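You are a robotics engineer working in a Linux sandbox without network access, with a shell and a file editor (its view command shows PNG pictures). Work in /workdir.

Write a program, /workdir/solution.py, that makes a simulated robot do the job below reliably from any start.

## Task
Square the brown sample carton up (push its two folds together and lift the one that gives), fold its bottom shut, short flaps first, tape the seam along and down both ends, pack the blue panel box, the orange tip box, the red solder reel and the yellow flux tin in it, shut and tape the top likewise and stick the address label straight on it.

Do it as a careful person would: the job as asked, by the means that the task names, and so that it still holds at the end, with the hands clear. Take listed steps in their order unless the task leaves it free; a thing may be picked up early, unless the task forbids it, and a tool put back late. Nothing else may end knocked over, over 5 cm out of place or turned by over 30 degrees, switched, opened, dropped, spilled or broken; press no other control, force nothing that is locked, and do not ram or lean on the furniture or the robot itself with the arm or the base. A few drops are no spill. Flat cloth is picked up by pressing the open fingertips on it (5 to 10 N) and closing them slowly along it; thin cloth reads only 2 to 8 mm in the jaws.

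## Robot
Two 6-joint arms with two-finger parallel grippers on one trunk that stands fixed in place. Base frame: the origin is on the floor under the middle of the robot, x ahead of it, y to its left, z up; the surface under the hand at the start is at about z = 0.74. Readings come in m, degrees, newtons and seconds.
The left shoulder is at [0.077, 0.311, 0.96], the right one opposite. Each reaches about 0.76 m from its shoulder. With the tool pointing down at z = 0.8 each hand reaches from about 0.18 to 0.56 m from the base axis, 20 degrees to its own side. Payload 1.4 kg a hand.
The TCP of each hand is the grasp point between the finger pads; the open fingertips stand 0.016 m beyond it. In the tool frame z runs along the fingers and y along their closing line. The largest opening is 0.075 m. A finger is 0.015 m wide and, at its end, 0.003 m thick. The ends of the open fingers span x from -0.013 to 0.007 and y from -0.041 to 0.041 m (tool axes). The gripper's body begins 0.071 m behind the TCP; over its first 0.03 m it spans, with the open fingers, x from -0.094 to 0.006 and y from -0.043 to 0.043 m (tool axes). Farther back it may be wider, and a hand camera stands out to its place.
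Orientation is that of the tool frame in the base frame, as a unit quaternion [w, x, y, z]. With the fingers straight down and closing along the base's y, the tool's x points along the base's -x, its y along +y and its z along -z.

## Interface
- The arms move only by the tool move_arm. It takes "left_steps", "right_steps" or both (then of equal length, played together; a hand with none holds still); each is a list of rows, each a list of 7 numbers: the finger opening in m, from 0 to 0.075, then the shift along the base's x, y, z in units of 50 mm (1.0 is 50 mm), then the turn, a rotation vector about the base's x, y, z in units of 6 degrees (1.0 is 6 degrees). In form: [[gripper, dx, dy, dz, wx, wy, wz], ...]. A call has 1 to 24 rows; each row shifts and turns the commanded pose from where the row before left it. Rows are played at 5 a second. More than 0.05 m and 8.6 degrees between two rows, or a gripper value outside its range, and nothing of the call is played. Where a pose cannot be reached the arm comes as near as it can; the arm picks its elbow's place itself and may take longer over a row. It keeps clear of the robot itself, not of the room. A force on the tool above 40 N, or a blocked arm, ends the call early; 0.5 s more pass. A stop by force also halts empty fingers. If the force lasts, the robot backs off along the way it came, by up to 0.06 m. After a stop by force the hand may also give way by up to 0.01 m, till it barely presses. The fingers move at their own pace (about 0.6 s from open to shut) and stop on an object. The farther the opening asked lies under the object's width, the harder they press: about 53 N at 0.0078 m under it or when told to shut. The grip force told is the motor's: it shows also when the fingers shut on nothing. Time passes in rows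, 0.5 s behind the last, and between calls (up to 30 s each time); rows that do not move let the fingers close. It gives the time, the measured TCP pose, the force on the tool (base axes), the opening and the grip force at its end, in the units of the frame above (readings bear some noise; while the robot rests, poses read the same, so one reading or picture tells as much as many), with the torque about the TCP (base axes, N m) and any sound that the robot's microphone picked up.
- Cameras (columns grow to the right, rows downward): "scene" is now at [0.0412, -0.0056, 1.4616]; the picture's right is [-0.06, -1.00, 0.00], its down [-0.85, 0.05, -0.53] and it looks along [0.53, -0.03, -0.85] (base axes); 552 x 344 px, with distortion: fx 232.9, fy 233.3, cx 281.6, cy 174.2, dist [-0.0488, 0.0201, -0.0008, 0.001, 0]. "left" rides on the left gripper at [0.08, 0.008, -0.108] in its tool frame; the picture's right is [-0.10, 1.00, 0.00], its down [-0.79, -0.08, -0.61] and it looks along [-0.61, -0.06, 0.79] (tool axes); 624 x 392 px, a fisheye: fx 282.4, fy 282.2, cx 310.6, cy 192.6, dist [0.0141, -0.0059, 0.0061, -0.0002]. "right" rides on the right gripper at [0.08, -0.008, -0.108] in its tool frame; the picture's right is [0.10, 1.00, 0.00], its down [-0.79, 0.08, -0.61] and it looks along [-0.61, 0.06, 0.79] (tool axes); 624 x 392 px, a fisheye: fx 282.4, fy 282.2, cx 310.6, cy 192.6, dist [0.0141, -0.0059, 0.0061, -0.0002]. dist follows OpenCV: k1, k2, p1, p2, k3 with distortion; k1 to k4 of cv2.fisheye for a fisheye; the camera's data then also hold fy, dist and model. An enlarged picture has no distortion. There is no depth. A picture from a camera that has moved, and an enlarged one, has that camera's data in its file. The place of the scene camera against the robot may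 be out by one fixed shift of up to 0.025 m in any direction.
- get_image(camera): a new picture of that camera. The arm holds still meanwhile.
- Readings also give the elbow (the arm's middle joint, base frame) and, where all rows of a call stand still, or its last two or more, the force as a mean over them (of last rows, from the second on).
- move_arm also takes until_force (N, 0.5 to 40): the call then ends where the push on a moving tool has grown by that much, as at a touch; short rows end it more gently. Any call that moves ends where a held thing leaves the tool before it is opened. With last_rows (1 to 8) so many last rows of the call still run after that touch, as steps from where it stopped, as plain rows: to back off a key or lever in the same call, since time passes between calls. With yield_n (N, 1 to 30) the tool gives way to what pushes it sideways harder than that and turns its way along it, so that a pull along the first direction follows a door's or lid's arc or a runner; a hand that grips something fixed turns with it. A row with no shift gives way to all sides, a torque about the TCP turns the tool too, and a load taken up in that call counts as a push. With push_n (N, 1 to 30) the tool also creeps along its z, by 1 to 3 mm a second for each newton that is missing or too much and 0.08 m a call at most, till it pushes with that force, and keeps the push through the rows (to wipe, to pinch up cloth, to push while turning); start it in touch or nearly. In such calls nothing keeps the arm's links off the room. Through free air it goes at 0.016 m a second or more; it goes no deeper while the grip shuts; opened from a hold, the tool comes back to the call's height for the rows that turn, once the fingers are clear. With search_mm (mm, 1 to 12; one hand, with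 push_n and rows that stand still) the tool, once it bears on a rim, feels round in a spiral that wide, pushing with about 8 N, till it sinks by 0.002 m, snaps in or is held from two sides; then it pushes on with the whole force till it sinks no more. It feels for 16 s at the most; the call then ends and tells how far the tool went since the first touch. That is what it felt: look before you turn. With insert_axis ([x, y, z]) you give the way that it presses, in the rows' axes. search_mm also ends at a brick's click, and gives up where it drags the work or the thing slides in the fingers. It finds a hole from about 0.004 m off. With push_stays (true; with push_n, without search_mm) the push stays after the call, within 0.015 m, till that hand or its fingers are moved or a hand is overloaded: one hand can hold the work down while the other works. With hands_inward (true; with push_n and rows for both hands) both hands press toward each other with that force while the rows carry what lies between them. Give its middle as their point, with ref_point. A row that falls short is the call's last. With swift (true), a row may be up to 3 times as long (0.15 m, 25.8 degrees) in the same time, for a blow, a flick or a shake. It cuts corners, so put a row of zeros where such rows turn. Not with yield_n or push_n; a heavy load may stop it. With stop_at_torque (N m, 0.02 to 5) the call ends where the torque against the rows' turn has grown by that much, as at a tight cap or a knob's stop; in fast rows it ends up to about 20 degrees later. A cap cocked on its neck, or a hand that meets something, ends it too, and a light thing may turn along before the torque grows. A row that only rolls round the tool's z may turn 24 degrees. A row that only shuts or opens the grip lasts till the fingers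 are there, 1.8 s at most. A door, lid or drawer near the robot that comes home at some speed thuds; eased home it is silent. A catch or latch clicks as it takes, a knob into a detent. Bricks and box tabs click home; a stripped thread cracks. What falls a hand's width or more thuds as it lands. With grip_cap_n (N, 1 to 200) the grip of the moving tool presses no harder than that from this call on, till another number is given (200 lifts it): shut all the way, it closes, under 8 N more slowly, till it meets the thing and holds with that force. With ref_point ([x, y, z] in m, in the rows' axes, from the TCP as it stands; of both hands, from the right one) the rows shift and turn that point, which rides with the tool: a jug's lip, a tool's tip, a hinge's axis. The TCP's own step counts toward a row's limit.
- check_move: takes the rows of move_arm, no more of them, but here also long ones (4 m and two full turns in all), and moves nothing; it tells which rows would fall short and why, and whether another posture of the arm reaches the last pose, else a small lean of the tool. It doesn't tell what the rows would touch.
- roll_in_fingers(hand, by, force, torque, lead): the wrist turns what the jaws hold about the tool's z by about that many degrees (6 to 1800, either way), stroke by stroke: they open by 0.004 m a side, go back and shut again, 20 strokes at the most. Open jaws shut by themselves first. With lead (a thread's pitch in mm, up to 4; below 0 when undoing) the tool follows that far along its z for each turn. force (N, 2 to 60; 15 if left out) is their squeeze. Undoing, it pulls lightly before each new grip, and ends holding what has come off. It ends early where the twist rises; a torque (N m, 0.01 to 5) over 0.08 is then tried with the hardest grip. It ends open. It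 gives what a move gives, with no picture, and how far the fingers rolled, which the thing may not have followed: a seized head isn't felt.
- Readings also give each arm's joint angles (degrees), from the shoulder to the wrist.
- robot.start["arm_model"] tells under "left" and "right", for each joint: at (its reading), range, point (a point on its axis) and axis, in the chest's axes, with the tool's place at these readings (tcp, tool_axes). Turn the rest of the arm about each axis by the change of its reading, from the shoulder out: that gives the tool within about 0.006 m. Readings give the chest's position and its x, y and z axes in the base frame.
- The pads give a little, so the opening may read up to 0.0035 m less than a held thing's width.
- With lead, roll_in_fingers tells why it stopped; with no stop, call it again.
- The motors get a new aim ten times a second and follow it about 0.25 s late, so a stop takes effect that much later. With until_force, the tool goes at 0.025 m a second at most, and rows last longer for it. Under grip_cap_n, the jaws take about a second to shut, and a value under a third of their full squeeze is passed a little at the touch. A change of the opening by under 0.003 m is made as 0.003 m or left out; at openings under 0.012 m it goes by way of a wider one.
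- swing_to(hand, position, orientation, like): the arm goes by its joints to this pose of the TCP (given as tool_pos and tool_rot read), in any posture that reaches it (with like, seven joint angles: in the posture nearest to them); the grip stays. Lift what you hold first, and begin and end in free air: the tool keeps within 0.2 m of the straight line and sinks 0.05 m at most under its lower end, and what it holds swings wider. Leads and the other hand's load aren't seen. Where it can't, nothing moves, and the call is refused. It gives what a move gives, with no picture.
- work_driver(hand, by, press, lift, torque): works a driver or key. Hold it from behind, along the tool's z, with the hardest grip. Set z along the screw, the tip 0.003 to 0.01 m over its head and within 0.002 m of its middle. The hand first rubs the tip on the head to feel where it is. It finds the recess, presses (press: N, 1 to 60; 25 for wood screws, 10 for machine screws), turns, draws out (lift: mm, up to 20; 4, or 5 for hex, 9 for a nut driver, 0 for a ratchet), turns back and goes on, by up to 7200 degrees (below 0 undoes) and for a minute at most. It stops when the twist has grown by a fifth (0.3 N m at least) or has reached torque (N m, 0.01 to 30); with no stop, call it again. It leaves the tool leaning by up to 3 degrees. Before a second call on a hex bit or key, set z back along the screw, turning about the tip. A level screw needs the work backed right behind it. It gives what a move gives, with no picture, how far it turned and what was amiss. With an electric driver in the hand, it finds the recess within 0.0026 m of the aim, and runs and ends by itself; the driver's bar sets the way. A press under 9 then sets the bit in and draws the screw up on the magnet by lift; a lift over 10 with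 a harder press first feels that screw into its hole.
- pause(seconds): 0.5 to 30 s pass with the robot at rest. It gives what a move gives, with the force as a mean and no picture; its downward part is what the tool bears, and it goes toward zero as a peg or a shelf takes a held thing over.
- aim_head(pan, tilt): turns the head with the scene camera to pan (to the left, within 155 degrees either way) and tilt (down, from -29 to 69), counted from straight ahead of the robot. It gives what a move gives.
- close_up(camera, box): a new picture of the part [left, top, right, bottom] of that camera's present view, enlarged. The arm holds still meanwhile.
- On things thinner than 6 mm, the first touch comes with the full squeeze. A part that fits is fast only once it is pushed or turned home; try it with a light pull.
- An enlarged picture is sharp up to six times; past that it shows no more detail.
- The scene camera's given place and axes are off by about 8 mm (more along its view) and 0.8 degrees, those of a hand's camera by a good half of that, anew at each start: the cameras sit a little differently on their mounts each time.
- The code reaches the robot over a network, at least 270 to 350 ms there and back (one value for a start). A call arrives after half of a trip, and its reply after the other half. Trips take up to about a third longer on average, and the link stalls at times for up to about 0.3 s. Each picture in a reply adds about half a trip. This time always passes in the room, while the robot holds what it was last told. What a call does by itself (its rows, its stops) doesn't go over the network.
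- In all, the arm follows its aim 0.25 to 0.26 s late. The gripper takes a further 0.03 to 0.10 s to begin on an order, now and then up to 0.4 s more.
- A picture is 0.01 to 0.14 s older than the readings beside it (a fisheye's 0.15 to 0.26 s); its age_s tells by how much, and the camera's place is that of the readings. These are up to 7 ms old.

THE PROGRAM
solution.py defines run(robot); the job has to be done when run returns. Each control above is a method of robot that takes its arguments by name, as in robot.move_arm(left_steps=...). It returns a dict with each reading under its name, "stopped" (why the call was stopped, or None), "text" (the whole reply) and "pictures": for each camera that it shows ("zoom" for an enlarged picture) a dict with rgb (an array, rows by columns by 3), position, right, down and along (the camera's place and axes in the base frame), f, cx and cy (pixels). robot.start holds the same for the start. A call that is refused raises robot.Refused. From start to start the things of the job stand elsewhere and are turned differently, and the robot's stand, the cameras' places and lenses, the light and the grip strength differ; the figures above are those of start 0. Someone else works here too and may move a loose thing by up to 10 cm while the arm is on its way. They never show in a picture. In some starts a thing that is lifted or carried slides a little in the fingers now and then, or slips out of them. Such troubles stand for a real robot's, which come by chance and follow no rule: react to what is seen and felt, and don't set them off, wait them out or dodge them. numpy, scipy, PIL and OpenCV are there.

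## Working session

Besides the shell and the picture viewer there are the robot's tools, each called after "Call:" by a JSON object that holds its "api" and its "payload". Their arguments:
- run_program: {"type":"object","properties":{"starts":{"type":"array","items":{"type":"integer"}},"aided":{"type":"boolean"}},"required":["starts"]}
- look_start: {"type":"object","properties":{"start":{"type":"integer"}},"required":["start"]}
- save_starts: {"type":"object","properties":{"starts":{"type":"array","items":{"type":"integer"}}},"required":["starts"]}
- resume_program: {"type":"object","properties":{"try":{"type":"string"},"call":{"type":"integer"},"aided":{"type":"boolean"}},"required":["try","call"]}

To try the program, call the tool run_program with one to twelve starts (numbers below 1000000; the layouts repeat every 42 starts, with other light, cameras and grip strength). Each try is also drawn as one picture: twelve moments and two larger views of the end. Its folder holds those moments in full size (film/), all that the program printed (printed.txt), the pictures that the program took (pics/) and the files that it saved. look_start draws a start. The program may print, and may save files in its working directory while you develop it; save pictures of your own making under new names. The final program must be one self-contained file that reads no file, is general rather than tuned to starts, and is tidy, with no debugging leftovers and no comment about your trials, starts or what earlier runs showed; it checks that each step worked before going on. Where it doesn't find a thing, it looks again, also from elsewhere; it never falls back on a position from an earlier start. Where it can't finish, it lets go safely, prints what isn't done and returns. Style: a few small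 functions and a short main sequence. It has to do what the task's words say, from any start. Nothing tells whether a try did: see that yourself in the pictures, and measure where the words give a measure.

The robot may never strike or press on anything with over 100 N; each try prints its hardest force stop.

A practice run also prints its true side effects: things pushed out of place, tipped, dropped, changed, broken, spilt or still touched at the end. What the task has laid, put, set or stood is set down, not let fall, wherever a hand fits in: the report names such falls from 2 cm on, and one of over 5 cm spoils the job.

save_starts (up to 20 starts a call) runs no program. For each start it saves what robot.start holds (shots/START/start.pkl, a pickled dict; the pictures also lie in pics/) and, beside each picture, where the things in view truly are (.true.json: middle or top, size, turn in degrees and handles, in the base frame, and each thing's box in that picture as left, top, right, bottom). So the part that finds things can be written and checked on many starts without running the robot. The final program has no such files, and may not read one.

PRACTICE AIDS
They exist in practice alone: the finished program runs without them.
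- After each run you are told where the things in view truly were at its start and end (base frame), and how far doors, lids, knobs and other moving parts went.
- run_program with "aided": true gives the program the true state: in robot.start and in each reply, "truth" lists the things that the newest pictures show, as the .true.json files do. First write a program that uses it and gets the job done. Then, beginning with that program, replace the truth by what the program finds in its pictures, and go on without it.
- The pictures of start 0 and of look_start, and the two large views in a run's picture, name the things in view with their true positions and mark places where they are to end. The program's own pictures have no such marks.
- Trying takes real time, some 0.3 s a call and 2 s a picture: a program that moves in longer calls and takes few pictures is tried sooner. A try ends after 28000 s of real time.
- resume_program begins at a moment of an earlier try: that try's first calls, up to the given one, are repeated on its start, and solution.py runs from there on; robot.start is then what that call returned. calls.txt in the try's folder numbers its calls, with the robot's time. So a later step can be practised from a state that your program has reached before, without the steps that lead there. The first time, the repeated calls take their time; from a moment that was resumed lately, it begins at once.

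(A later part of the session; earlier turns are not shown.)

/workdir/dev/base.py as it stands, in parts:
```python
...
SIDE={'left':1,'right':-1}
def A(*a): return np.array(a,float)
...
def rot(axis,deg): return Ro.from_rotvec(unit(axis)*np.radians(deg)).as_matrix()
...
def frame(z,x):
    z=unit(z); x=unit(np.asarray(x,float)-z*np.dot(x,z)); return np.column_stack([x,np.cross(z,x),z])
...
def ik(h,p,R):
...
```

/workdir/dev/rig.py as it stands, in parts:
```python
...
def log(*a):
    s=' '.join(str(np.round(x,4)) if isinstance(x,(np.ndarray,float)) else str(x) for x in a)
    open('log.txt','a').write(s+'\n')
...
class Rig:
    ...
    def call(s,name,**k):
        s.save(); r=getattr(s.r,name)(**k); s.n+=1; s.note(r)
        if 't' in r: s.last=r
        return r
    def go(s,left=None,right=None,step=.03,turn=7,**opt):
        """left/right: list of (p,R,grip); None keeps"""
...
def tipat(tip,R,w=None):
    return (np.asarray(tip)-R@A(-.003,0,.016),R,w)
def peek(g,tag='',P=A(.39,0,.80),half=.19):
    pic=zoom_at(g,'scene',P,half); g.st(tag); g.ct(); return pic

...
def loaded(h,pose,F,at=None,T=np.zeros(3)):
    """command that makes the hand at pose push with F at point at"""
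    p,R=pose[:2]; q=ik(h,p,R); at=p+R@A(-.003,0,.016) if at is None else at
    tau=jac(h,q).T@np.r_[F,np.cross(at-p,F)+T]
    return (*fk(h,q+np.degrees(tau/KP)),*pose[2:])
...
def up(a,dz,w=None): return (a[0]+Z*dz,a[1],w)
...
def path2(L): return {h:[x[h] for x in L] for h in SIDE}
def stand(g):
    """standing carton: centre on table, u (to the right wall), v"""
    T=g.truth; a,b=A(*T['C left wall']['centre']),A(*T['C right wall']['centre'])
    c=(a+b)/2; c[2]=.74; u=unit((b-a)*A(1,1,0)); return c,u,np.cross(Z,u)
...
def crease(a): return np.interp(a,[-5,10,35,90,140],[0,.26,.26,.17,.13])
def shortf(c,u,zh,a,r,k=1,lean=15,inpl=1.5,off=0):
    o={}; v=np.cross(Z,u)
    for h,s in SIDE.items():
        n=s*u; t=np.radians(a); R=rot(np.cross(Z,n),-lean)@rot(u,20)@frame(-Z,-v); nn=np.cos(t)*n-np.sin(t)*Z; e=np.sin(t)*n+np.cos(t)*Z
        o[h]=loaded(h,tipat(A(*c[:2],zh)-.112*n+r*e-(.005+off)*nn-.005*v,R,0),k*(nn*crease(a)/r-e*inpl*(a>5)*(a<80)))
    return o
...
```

View /workdir/view/a.png

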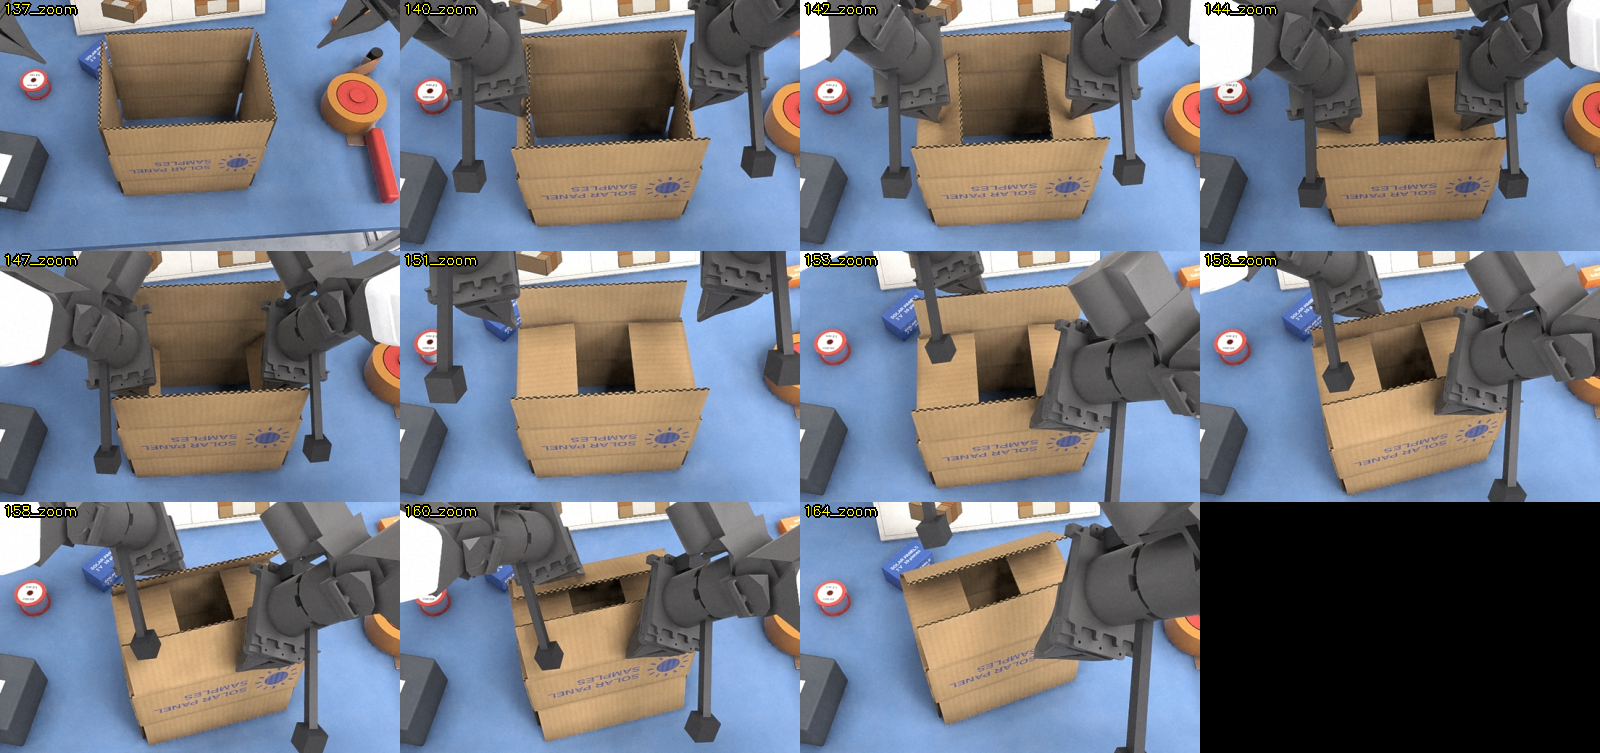

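```bash
cd /workdir && cat >> dev/rig.py <<'E'
def longf(c,u,zh,a,r,k=1,inpl=1.5,off=0,M=1.5):
    o={}; v=np.cross(Z,u); t=np.radians(a)
    for h,s in SIDE.items():
        n=-s*v; nn=np.cos(t)*n-np.sin(t)*Z; e=np.sin(t)*n+np.cos(t)*Z
        R=rot(u,5 if h=='left' else 25+min(a,90)/4.5)@rot(v,-s*28)@frame(-Z,-s*u)
        over=.007*max(0,1-a/30)*(h=='left')
        o[h]=loaded(h,tipat(A(*c[:2],zh)-.0765*n+r*e-(.005+over+off)*nn,R,0),k*(nn*M*crease(a)/r-e*inpl*(a>5)*(a<80)))
    return o
E
cat > dev/e13.py <<'E'
def run(robot):
    g=Rig(robot); P=A(.39,-.02,.88)
    c=A(.388,-.023,.74); u=-Y; zh=.9085
    S=lambda a,r=.058,**k: shortf(c,u,zh,a,r,**k)
    g.go(**S(152,.055),step=.008); peek(g,'s',P,.17)
    g.call('pause',seconds=25)
    g.go(**path2([S(a,.05,k=0) for a in (130,110,90,60)]+[S(10,.13,k=0)]),step=.012); peek(g,'out',P,.17)
    c,u,v=stand(g); zh=.9125
    Lf=lambda a,r=.06,**k: longf(c,u,zh,a,r,**k)
    for a in (0,90):
        for h,p in Lf(a).items(): log(h,ik(h,*p[:2]))
    g.go(**path2([Lf(0,.13,k=0,off=.03),Lf(0,k=0,off=.03),Lf(0,k=0)]),step=.015); peek(g,'l0',P,.17)
    for L in ([10,20,30],[45,60],[75,90,95]):
        g.go(**path2([Lf(a,.06 if a<70 else .052) for a in L]),step=.008); peek(g,'l%d'%L[-1],P,.17)
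    g.call('pause',seconds=20)
    g.go(**path2([Lf(a,k=0) for a in (80,60,40,20)]+[Lf(0,.14,k=0,off=.02)]),step=.012); peek(g,'out',P,.17)
E
dev/state 25 110 && dev/mk dev/_state.py dev/e13.py
```

```text
10:56:58
```

Call:
{"api": "resume_program", "payload": {"try": "025_start0", "call": 110, "aided": true}}

```text
start 0: the program crashed; ended at 248 s after 5 calls; force stops 0; side effects: none; picture: runs/026_start0/film.png
truly, at the start (base frame, m): brown sample carton middle [0.383, 0.045, 0.742], turned -84.0 degrees; blue panel box middle [0.605, 0.133, 0.759], turned -42.0 degrees; brown sample carton inside top [0.341, 0.041, 0.818], turned -84.0 degrees; orange tip box middle [0.675, -0.425, 0.752], turned 100.0 degrees; red solder reel middle [0.546, 0.259, 0.756], turned 84.0 degrees; yellow flux tin middle [0.498, -0.507, 0.755], turned 174.0 degrees; address label middle [0.324, 0.3, 0.815], turned -103.0 degrees; label feeder middle [0.356, 0.293, 0.777], turned -103.0 degrees; red tape gun middle [0.419, -0.306, 0.769], turned 10.0 degrees; brown sample carton right bottom flap middle [0.32, -0.148, 0.744], turned to -0.0 degrees (shut 90.0, open 0.0); brown sample carton back bottom flap middle [0.313, -0.113, 0.751], turned to 0.0 degrees (shut 90.0, open 0.0); brown sample carton right wall middle [0.402, -0.139, 0.744], turned to 2.0 degrees (shut 90.0, open 0.0)
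truly, at the end (base frame, m): brown sample carton middle [0.311, -0.023, 0.864], turned -90.0 degrees; blue panel box middle [0.605, 0.133, 0.759], turned -42.0 degrees; brown sample carton inside top [0.388, -0.024, 0.906], turned -90.0 degrees; orange tip box middle [0.675, -0.425, 0.752], turned 100.0 degrees; red solder reel middle [0.546, 0.259, 0.756], turned 84.0 degrees; yellow flux tin middle [0.498, -0.507, 0.755], turned 174.0 degrees; address label middle [0.324, 0.3, 0.815], turned -103.0 degrees; brown sample carton right bottom flap middle [0.387, -0.097, 0.909], turned to 88.5 degrees (shut 90.0, open 0.0); brown sample carton left bottom flap middle [0.389, 0.05, 0.908], turned to 90.0 degrees (shut 90.0, open 0.0); brown sample carton front bottom flap middle [0.311, -0.023, 0.95], turned to 0.1 degrees (shut 90.0, open 0.0); brown sample carton back bottom flap middle [0.465, -0.023, 0.95], turned to 0.0 degrees (shut 90.0, open 0.0); brown sample carton right wall middle [0.388, -0.135, 0.864], turned to 90.4 degrees (shut 90.0, open 0.0); brown sample carton left wall middle [0.389, 0.089, 0.864], turned to 90.4 degrees (shut 90.0, open 0.0); brown sample carton back wall middle [0.465, -0.023, 0.864], turned to 89.6 degrees (shut 90.0, open 0.0); brown sample carton right top flap middle [0.388, -0.135, 0.782], turned to 0.1 degrees (shut 90.0, open 0.0); brown sample carton left top flap middle [0.389, 0.089, 0.782], turned to 0.0 degrees (shut 90.0, open 0.0)
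truly, parts that move: brown sample carton right bottom flap turns from 90 (shut) to 0 (open) degrees: -0 at the start, -0 to 146.6 on the way, 88.5 at the end; brown sample carton back bottom flap turns from 90 (shut) to 0 (open) degrees: 0 at the start, 0 to 0 on the way, 0 at the end; brown sample carton right wall turns from 90 (shut) to 0 (open) degrees: 2 at the start, 2 to 91.1 on the way, 90.4 at the end; brown sample carton left bottom flap turns from 90 (shut) to 0 (open) degrees: 0 at the start, 0 to 148.2 on the way, 90 at the end; brown sample carton left wall turns from 90 (shut) to 0 (open) degrees: 91.1 at the start, 90.4 to 91.1 on the way, 90.4 at the end; brown sample carton front bottom flap turns from 90 (shut) to 0 (open) degrees: 0.1 at the start, 0.1 to 0.1 on the way, 0.1 at the end; brown sample carton back wall turns from 90 (shut) to 0 (open) degrees: 88.9 at the start, 88.9 to 89.6 on the way, 89.6 at the end; brown sample carton left top flap turns from 90 (shut) to 0 (open) degrees: 0 at the start, 0 to 0 on the way, 0 at the end
Traceback (most recent call last):
  File "solution.py", line 248, in run
    g.go(**path2([Lf(0,.13,k=0,off=.03),Lf(0,k=0,off=.03),Lf(0,k=0)]),step=.015); peek(g,'l0',P,.17)
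                  ~~^^^^^^^^^^^^^^^^^^^
  File "solution.py", line 245, in <lambda>
    Lf=lambda a,r=.06,**k: longf(c,u,zh,a,r,**k)
                           ~~~~~^^^^^^^^^^^^^^^^
  File "solution.py", line 234, in longf
    o[h]=loaded(h,tipat(A(*c[:2],zh)-.0765*n+r*e-(.005+over+off)*nn,R,0),k*(nn*M*crease(a)/r-e*inpl*(a>5)*(a<80)))
         ~~~~~~^^^^^^^^^^^^^^^^^^^^^^^^^^^^^^^^^^^^^^^^^^^^^^^^^^^^^^^^^^^^^^^^^^^^^^^^^^^^^^^^^^^^^^^^^^^^^^^^^^^
  File "solution.py", line 157, in loaded
    tau=jac(h,q).T@np.r_[F,np.cross(at-p,F)+T]
        ~~~^^^^^
  File "solution.py", line 150, in jac
    p,R=fk(h,q); J=np.zeros((6,6))
        ~~^^^^^
  File "solution.py", line 17, in fk
    s=SIDE[h]; q=list(q)
                 ~~~~^^^
TypeError: 'NoneType' object is not iterable
```

```bash
cd /workdir && cat $(dev/last)/log.txt | cut -c1-170; dev/v 4 400
```

```text
#112 t=216.3 s L [0.3759 0.059  0.8832] e [  6 -18  16] F [ 0 -2  3] w 0.0 R [ 0.3749 -0.1059  0.8789] e [ 5 15 10] F [1 3 5] w 0.0
    C [0.312, -0.025, 0.864] -90.0 90 [0.22, 0.096, 0.004] bbf=0 bw=89 fbf=0 lbf=148 ltf=0 lw=90 rbf=146 rtf=0 rw=90
#115 t=247.5 out L [0.3735 0.0738 1.0515] e [-1 -1  1] F [-2  1 -2] w 0.0 R [ 0.3721 -0.1242  1.0466] e [-3 -3 -4] F [-3  0 -2] w 0.0
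    C [0.311, -0.023, 0.864] -90.0 90 [0.22, 0.096, 0.004] bbf=0 bw=89 fbf=0 lbf=90 ltf=0 lw=90 rbf=88 rtf=0 rw=90
left [ 34.8036  52.1475  28.5679  81.6494  68.3802 -53.0185]
right [ 52.7975  -6.5349 116.2726  31.5667  92.8495 -43.6956]
left [ 39.7054  30.7226  80.9796  50.2608  72.3571 -48.1068]
right [ 51.0739   1.4891 136.1985  -1.5136 100.1289 -55.0457]
```

View /workdir/view/a.png

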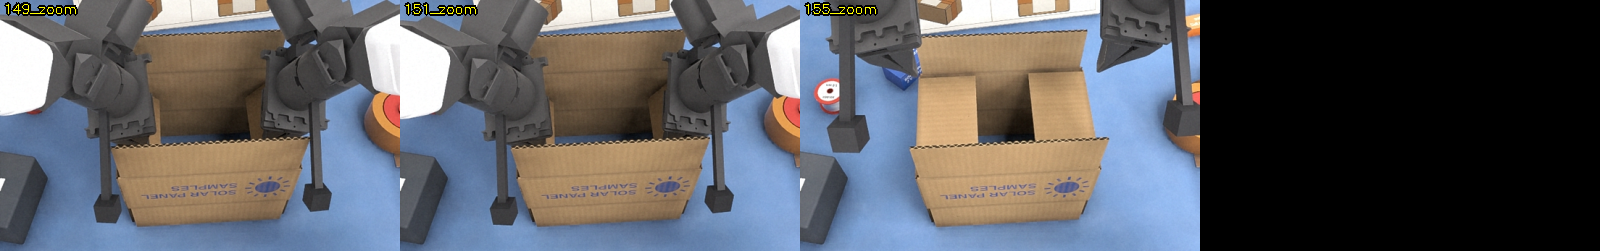

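```bash
cd /workdir && sed -i "s/R=rot(u,5 if h=='left' else 25+min(a,90)\/4.5)@rot(v,-s\*28)/R=rot(u,22-min(a,90)\/9 if h=='left' else 25+min(a,90)\/4.5)@rot(v,-s*32)/; s/over=.007\*max(0,1-a\/30)/over=.011*max(0,1-a\/40)/" dev/rig.py && python3 - <<'E'
s=open('dev/e13.py').read()
a=s.index("    g.go(**S(152"); b=s.index("    c,u,v=stand(g)")
s=s[:a]+"    peek(g,'start',P,.17)\n"+s[b:]
s=s.replace("Lf(0,.13,k=0,off=.03),Lf(0,k=0,off=.03)","Lf(0,.105,k=0,off=.025),Lf(0,k=0,off=.025)").replace("Lf(0,.14,k=0,off=.02)","Lf(0,.11,k=0,off=.0)")
open('dev/e13.py','w').write(s)
E
dev/state 26 115 && dev/mk dev/_state.py dev/e13.py
```

```text
10:58:27
```

Call:
{"api": "resume_program", "payload": {"try": "026_start0", "call": 115, "aided": true}}

```text
start 0: the program ran to its end; ended at 289 s after 12 calls; force stops 0; side effects: none; picture: runs/027_start0/film.png
truly, at the start (base frame, m): brown sample carton middle [0.383, 0.045, 0.742], turned -84.0 degrees; blue panel box middle [0.605, 0.133, 0.759], turned -42.0 degrees; brown sample carton inside top [0.341, 0.041, 0.818], turned -84.0 degrees; orange tip box middle [0.675, -0.425, 0.752], turned 100.0 degrees; red solder reel middle [0.546, 0.259, 0.756], turned 84.0 degrees; yellow flux tin middle [0.498, -0.507, 0.755], turned 174.0 degrees; address label middle [0.324, 0.3, 0.815], turned -103.0 degrees; label feeder middle [0.356, 0.293, 0.777], turned -103.0 degrees; red tape gun middle [0.419, -0.306, 0.769], turned 10.0 degrees; brown sample carton right bottom flap middle [0.32, -0.148, 0.744], turned to -0.0 degrees (shut 90.0, open 0.0); brown sample carton back bottom flap middle [0.313, -0.113, 0.751], turned to 0.0 degrees (shut 90.0, open 0.0); brown sample carton right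 wall middle [0.402, -0.139, 0.744], turned to 2.0 degrees (shut 90.0, open 0.0)
truly, at the end (base frame, m): brown sample carton middle [0.365, -0.018, 0.864], turned -81.0 degrees; blue panel box middle [0.605, 0.133, 0.759], turned -42.0 degrees; orange tip box middle [0.675, -0.425, 0.752], turned 100.0 degrees; red solder reel middle [0.546, 0.259, 0.756], turned 84.0 degrees; address label middle [0.324, 0.3, 0.815], turned -103.0 degrees; brown sample carton back bottom flap middle [0.487, -0.004, 0.935], turned to 52.6 degrees (shut 90.0, open 0.0); brown sample carton front bottom flap middle [0.364, -0.018, 0.95], turned to -1.5 degrees (shut 90.0, open 0.0); brown sample carton right bottom flap middle [0.455, -0.081, 0.909], turned to 88.8 degrees (shut 90.0, open 0.0); brown sample carton left bottom flap middle [0.427, 0.064, 0.908], turned to 89.8 degrees (shut 90.0, open 0.0); brown sample carton back wall middle [0.517, 0.001, 0.863], turned to 92.5 degrees (shut 90.0, open 0.0); brown sample carton right wall middle [0.459, -0.118, 0.864], turned to 87.5 degrees (shut 90.0, open 0.0); brown sample carton left wall middle [0.423, 0.102, 0.864], turned to 87.5 degrees (shut 90.0, open 0.0); brown sample carton front top flap middle [0.36, -0.018, 0.778], turned to -6.3 degrees (shut 90.0, open 0.0); brown sample carton back top flap middle [0.512, 0.0, 0.777], turned to 8.3 degrees (shut 90.0, open 0.0); brown sample carton right top flap middle [0.459, -0.118, 0.781], turned to -0.0 degrees (shut 90.0, open 0.0); brown sample carton left top flap middle [0.423, 0.102, 0.781], turned to 0.3 degrees (shut 90.0, open 0.0)
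truly, parts that move: brown sample carton right bottom flap turns from 90 (shut) to 0 (open) degrees: -0 at the start, -0 to 146.6 on the way, 88.8 at the end; brown sample carton back bottom flap turns from 90 (shut) to 0 (open) degrees: 0 at the start, 0 to 90.1 on the way, 52.6 at the end; brown sample carton right wall turns from 90 (shut) to 0 (open) degrees: 2 at the start, 2 to 90.9 on the way, 87.5 at the end; brown sample carton left bottom flap turns from 90 (shut) to 0 (open) degrees: 139.8 at the start, 89.8 to 148.2 on the way, 89.8 at the end; brown sample carton left wall turns from 90 (shut) to 0 (open) degrees: 90.9 at the start, 87.4 to 90.9 on the way, 87.5 at the end; brown sample carton right top flap turns from 90 (shut) to 0 (open) degrees: 0.1 at the start, -0 to 0.1 on the way, -0 at the end; brown sample carton left top flap turns from 90 (shut) to 0 (open) degrees: 0 at the start, 0 to 0.3 on the way, 0.3 at the end; brown sample carton front bottom flap turns from 90 (shut) to 0 (open) degrees: 0.1 at the start, -1.5 to 14.7 on the way, -1.5 at the end
```

```bash
cd /workdir && cat $(dev/last)/log.txt | cut -c1-170; dev/v 4 400
```

```text
#116 t=247.9 start L [0.3735 0.0738 1.0515] e [-1 -1  1] F [-1  0 -1] w 0.0 R [ 0.3719 -0.1243  1.0468] e [-3 -3 -4] F [-1  0 -1] w 0.0
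    C [0.311, -0.023, 0.864] -90.0 90 [0.22, 0.096, 0.004] bbf=0 bw=89 fbf=0 lbf=90 ltf=0 lw=90 rbf=88 rtf=0 rw=90
left [ 36.8353  28.3388  74.8608  43.4193  74.6253 -55.2889]
right [ 50.9863  -9.0086 119.7139  27.7045  88.9677 -45.0799]
left [ 40.2298  23.6835  93.9738  37.5111  73.4762 -48.7051]
right [ 49.0825   0.0802 139.024   -5.0283  95.4941 -56.6349]
#118 t=253.5 l0 L [ 0.4787 -0.0118  0.9837] e [2 1 0] F [ 4 -2  1] w 0.0 R [ 0.2993 -0.039   0.9785] e [-3 -5 -5] F [ 0 -1  0] w 0.0
    C [0.31, -0.023, 0.864] -90.0 90 [0.22, 0.096, 0.004] bbf=0 btf=0 bw=90 fbf=0 ftf=0 lbf=89 lw=89 rbf=88 rw=89
#120 t=257.5 l30 L [ 0.438  -0.0093  0.9709] e [44 -9 27] F [4 3 1] w 0.0 R [ 0.3207 -0.0407  0.9686] e [-18   8   4] F [-8 -2  5] w 0.0
    C [0.315, -0.025, 0.864] -84.0 90 [0.22, 0.096, 0.004] bbf=30 btf=1 bw=92 fbf=14 ftf=-1 lbf=89 lw=87 rbf=88 rw=87
#122 t=260.1 l60 L [ 0.4423 -0.006   0.966 ] e [55 -9 39] F [ 8 -1  5] w 0.0 R [ 0.3232 -0.0447  0.9306] e [-17   7   5] F [-10  -2  10] w 0.0
    C [0.326, -0.025, 0.864] -83.0 90 [0.22, 0.096, 0.004] bbf=38 btf=5 bw=92 fbf=1 ftf=-6 lbf=89 lw=87 rbf=88 rw=87
#124 t=262.9 l95 L [ 0.4462 -0.0074  0.9441] e [46 -8 42] F [3 1 4] w 0.0 R [ 0.347  -0.0331  0.9248] e [10 17 37] F [-10  -4  12] w 0.0
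    C [0.357, -0.013, 0.861] -83.0 90 [0.22, 0.096, 0.004] bbf=75 btf=19 bw=92 fbf=1 ftf=-17 lbf=89 lw=87 rbf=89 rw=87
#127 t=288.6 out L [ 0.4747 -0.0127  1.0344] e [-2  0  1] F [-6  4 -4] w 0.0 R [ 0.3015 -0.0377  1.0297] e [ 0 -4 -4] F [-1 -1 -2] w 0.0
    C [0.365, -0.018, 0.864] -81.0 90 [0.22, 0.096, 0.004] bbf=52 btf=8 bw=92 fbf=-1 ftf=-6 lbf=89 lw=87 rbf=88 rw=87
```

View /workdir/view/a.png

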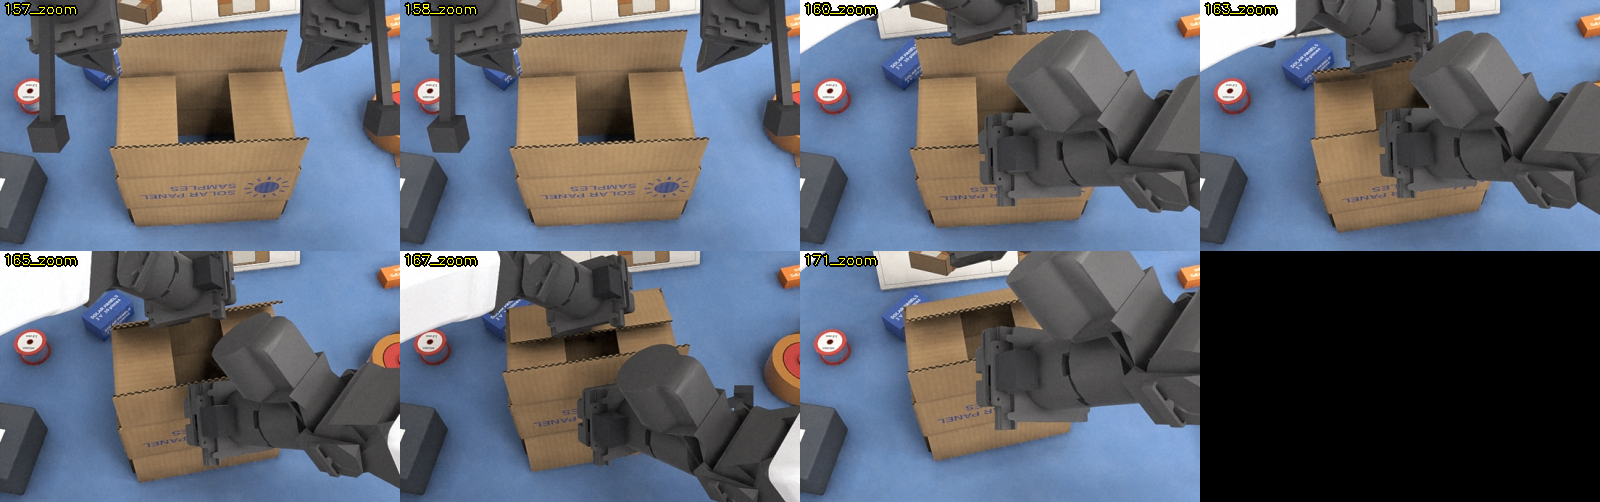

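```bash
cd /workdir && cat >> dev/rig.py <<'E'
def long1(c,u,zh,h,a,r=.06,k=1,off=0,M=1.5,dz=0):
    """hand h folds its long flap, the other backs the opposite wall"""
    v=np.cross(Z,u); t=np.radians(a); o={}; s=SIDE[h]; n=-s*v
    ori=lambda h,p: rot(u,p)@rot(v,-SIDE[h]*32)@frame(-Z,-SIDE[h]*u)
    nn=np.cos(t)*n-np.sin(t)*Z; e=np.sin(t)*n+np.cos(t)*Z; C=A(*c[:2],zh+dz)
    F=k*(nn*M*crease(a)/r-e*3*np.interp(a,[0,10,45,80],[0,1,.5,0]))
    over=.011*max(0,1-a/40)*(h=='left')
    o[h]=loaded(h,tipat(C-.0765*n+r*e-(.005+over+off)*nn,ori(h,22-min(a,90)/9 if h=='left' else 25+min(a,90)/6),0),F)
    b='left' if h=='right' else 'right'
    o[b]=loaded(b,tipat(C+(.0785+.003+off+.011*(b=='left'))*n-.02*Z,ori(b,18 if b=='left' else 38),0),-n*(F@n))
    return o
E
cat > dev/e13.py <<'E'
def run(robot):
    g=Rig(robot); P=A(.39,-.02,.88)
    peek(g,'start',P,.17); zh=.9125
    for h in ('left','right'):
        c,u,v=stand(g) if 'C left wall' in g.truth else (c,u,v)
        Lf=lambda a,r=.06,**k: long1(c,u,zh,h,a,r,**k)
        b='left' if h=='right' else 'right'
        top=Lf(0,k=0,off=.022,dz=.045); top[b]=up(top[b],.065*(b=='right')+.03*(b=='left'),0)
        g.go(**path2([top,Lf(0,k=0,off=.022),Lf(0,k=0)]),step=.015); peek(g,'l0',P,.17)
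        for L in ([10,20,30],[45,60],[75,90,97]):
            g.go(**path2([Lf(a,.06 if a<70 else .055) for a in L]),step=.008); peek(g,'l%d'%L[-1],P,.17)
        g.call('pause',seconds=20)
        L=[Lf(a,k=0,off=.015) for a in (80,55,30)]; top=Lf(0,k=0,off=.022,dz=.045); top[b]=up(top[b],.065*(b=='right')+.03*(b=='left'),0)
        g.go(**path2(L+[top]),step=.012); peek(g,'out',P,.17)
E
dev/state 26 115 && dev/mk dev/_state.py dev/e13.py
```

```text
11:00:31
```

Call:
{"api": "resume_program", "payload": {"try": "026_start0", "call": 115, "aided": true}}

```text
start 0: the program ran to its end; ended at 330 s after 24 calls; force stops 0; side effects: none; picture: runs/028_start0/film.png
truly, at the start (base frame, m): brown sample carton middle [0.383, 0.045, 0.742], turned -84.0 degrees; blue panel box middle [0.605, 0.133, 0.759], turned -42.0 degrees; brown sample carton inside top [0.341, 0.041, 0.818], turned -84.0 degrees; orange tip box middle [0.675, -0.425, 0.752], turned 100.0 degrees; red solder reel middle [0.546, 0.259, 0.756], turned 84.0 degrees; yellow flux tin middle [0.498, -0.507, 0.755], turned 174.0 degrees; address label middle [0.324, 0.3, 0.815], turned -103.0 degrees; label feeder middle [0.356, 0.293, 0.777], turned -103.0 degrees; red tape gun middle [0.419, -0.306, 0.769], turned 10.0 degrees; brown sample carton right bottom flap middle [0.32, -0.148, 0.744], turned to -0.0 degrees (shut 90.0, open 0.0); brown sample carton back bottom flap middle [0.313, -0.113, 0.751], turned to 0.0 degrees (shut 90.0, open 0.0); brown sample carton right wall middle [0.402, -0.139, 0.744], turned to 2.0 degrees (shut 90.0, open 0.0)
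truly, at the end (base frame, m): brown sample carton middle [0.298, -0.049, 0.864], turned -66.0 degrees; blue panel box middle [0.605, 0.133, 0.759], turned -42.0 degrees; brown sample carton inside top [0.368, -0.018, 0.906], turned -66.0 degrees; orange tip box middle [0.675, -0.425, 0.752], turned 100.0 degrees; red solder reel middle [0.546, 0.259, 0.756], turned 84.0 degrees; yellow flux tin middle [0.498, -0.507, 0.755], turned 174.0 degrees; address label middle [0.324, 0.3, 0.815], turned -103.0 degrees; brown sample carton back bottom flap middle [0.429, 0.002, 0.948], turned to 20.5 degrees (shut 90.0, open 0.0); brown sample carton front bottom flap middle [0.298, -0.049, 0.95], turned to 1.3 degrees (shut 90.0, open 0.0); brown sample carton back wall middle [0.441, 0.007, 0.864], turned to 92.6 degrees (shut 90.0, open 0.0); brown sample carton right bottom flap middle [0.4, -0.088, 0.909], turned to 88.4 degrees (shut 90.0, open 0.0); brown sample carton left bottom flap middle [0.338, 0.046, 0.908], turned to 89.8 degrees (shut 90.0, open 0.0); brown sample carton right wall middle [0.414, -0.123, 0.864], turned to 87.4 degrees (shut 90.0, open 0.0); brown sample carton left wall middle [0.324, 0.081, 0.864], turned to 87.4 degrees (shut 90.0, open 0.0); brown sample carton back top flap middle [0.441, 0.007, 0.778], turned to -0.0 degrees (shut 90.0, open 0.0); brown sample carton front top flap middle [0.298, -0.049, 0.778], turned to 0.8 degrees (shut 90.0, open 0.0)
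truly, parts that move: brown sample carton right bottom flap turns from 90 (shut) to 0 (open) degrees: -0 at the start, -0 to 88.5 on the way, 88.4 at the end; brown sample carton back bottom flap turns from 90 (shut) to 0 (open) degrees: 0 at the start, 0 to 38.6 on the way, 20.5 at the end; brown sample carton right wall turns from 90 (shut) to 0 (open) degrees: 2 at the start, 2 to 90.4 on the way, 87.4 at the end; brown sample carton left bottom flap turns from 90 (shut) to 0 (open) degrees: 90 at the start, 89.8 to 90 on the way, 89.8 at the end; brown sample carton front bottom flap turns from 90 (shut) to 0 (open) degrees: 0.1 at the start, 0.1 to 9.9 on the way, 1.3 at the end; brown sample carton left wall turns from 90 (shut) to 0 (open) degrees: 90.4 at the start, 87.4 to 90.4 on the way, 87.4 at the end; brown sample carton back wall turns from 90 (shut) to 0 (open) degrees: 89.6 at the start, 89.6 to 92.6 on the way, 92.6 at the end; brown sample carton right top flap turns from 90 (shut) to 0 (open) degrees: 0.1 at the start, 0.1 to 0.1 on the way, 0.1 at the end
```

```bash
cd /workdir && cat $(dev/last)/log.txt | cut -c1-170; dev/v 4 360
```

```text
#116 t=247.9 start L [0.3735 0.0738 1.0515] e [-1 -1  1] F [-1  0 -1] w 0.0 R [ 0.3719 -0.1243  1.0468] e [-3 -3 -4] F [-1  0 -1] w 0.0
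    C [0.311, -0.023, 0.864] -90.0 90 [0.22, 0.096, 0.004] bbf=0 bw=89 fbf=0 lbf=90 ltf=0 lw=90 rbf=88 rtf=0 rw=90
#119 t=255.3 l0 L [ 0.4779 -0.0123  0.9837] e [1 0 0] F [ 5 -2  1] w 0.0 R [ 0.2963 -0.0386  0.8978] e [-3 -5 -4] F [-2 -2 -1] w 0.0
    C [0.31, -0.024, 0.864] -90.0 90 [0.22, 0.096, 0.004] bbf=0 bw=90 fbf=0 ftf=0 lbf=89 lw=89 rbf=88 rtf=0 rw=89
#121 t=259.5 l30 L [ 0.4336 -0.0077  0.9707] e [40 -9 29] F [2 3 2] w 0.0 R [ 0.3015 -0.0392  0.9   ] e [-15  -4 -16] F [-5 -2  0] w 0.0
    C [0.31, -0.024, 0.864] -85.0 90 [0.22, 0.096, 0.004] bbf=29 bw=92 fbf=0 ftf=0 lbf=89 lw=87 rbf=88 rtf=0 rw=87
#123 t=261.5 l60 L [ 0.4294 -0.009   0.9688] e [ 45 -11  41] F [3 1 8] w 0.0 R [ 0.299  -0.0387  0.8989] e [-8 -5 -9] F [-2  1 -1] w 0.0
    C [0.308, -0.024, 0.864] -85.0 90 [0.22, 0.096, 0.004] bbf=33 bw=92 fbf=0 ftf=1 lbf=89 lw=87 rbf=88 rtf=0 rw=87
#125 t=263.9 l97 L [ 0.4371 -0.014   0.9503] e [ 39 -14  48] F [3 0 7] w 0.0 R [ 0.2943 -0.0366  0.8965] e [-3 -3 -4] F [0 0 0] w 0.0
    C [0.305, -0.024, 0.864] -85.0 90 [0.22, 0.096, 0.004] bbf=38 btf=-1 bw=92 fbf=0 ftf=3 lbf=89 lw=87 rbf=88 rw=87
#128 t=290.3 out L [ 0.4968 -0.0126  1.0306] e [-2  0  2] F [-3  2 -2] w 0.0 R [ 0.2769 -0.0372  1.0058] e [-1 -4 -6] F [ 0  0 -1] w 0.0
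    C [0.29, -0.028, 0.864] -80.0 90 [0.22, 0.096, 0.004] bbf=20 btf=0 bw=92 fbf=0 ftf=0 lbf=89 lw=87 rbf=88 rw=87
#130 t=294.1 l0 L [0.4598 0.0087 0.9068] e [8 1 3] F [4 0 1] w 0.0 R [ 0.2758 -0.0472  0.9776] e [-7 -4 -6] F [-3 -1 -1] w 0.0
    C [0.275, -0.033, 0.864] -78.0 90 [0.22, 0.096, 0.004] bbf=24 btf=0 bw=92 fbf=3 ftf=0 lbf=89 lw=87 rbf=88 rw=87
#132 t=297.5 l30 L [0.4501 0.0142 0.9033] e [27 11 12] F [4 3 0] w 0.0 R [ 0.2956 -0.0553  0.959 ] e [-23  -4  -5] F [-6 -4  5] w 0.0
    C [0.289, -0.044, 0.864] -67.0 90 [0.22, 0.096, 0.004] bbf=37 btf=1 bw=92 fbf=9 ftf=-1 lbf=89 lw=87 rbf=88 rw=87
#134 t=300.1 l60 L [0.4598 0.0147 0.9084] e [20  9 10] F [4 1 1] w 0.0 R [ 0.3044 -0.0596  0.918 ] e [-22  -9 -14] F [-5 -1  3] w 0.0
    C [0.302, -0.044, 0.864] -65.0 90 [0.22, 0.096, 0.004] bbf=38 btf=1 bw=92 fbf=1 ftf=-2 lbf=89 lw=87 rbf=88 rw=87
#136 t=303.0 l97 L [0.4697 0.0143 0.9138] e [14  6  8] F [-1  3  1] w 0.0 R [ 0.3069 -0.0585  0.878 ] e [-13  -8 -11] F [-4 -1  3] w 0.0
    C [0.307, -0.044, 0.864] -66.0 90 [0.22, 0.096, 0.004] bbf=35 btf=0 bw=92 fbf=1 ftf=-2 lbf=89 lw=87 rbf=88 rw=87
#139 t=329.0 out L [0.4744 0.012  0.9759] e [ 0  1 -3] F [-1  0 -1] w 0.0 R [ 0.2599 -0.0507  1.0224] e [-1 -4 -6] F [ 0  0 -1] w 0.0
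    C [0.298, -0.049, 0.864] -66.0 90 [0.22, 0.096, 0.004] bbf=20 btf=0 bw=92 fbf=1 ftf=0 lbf=89 lw=87 rbf=88 rw=87
```

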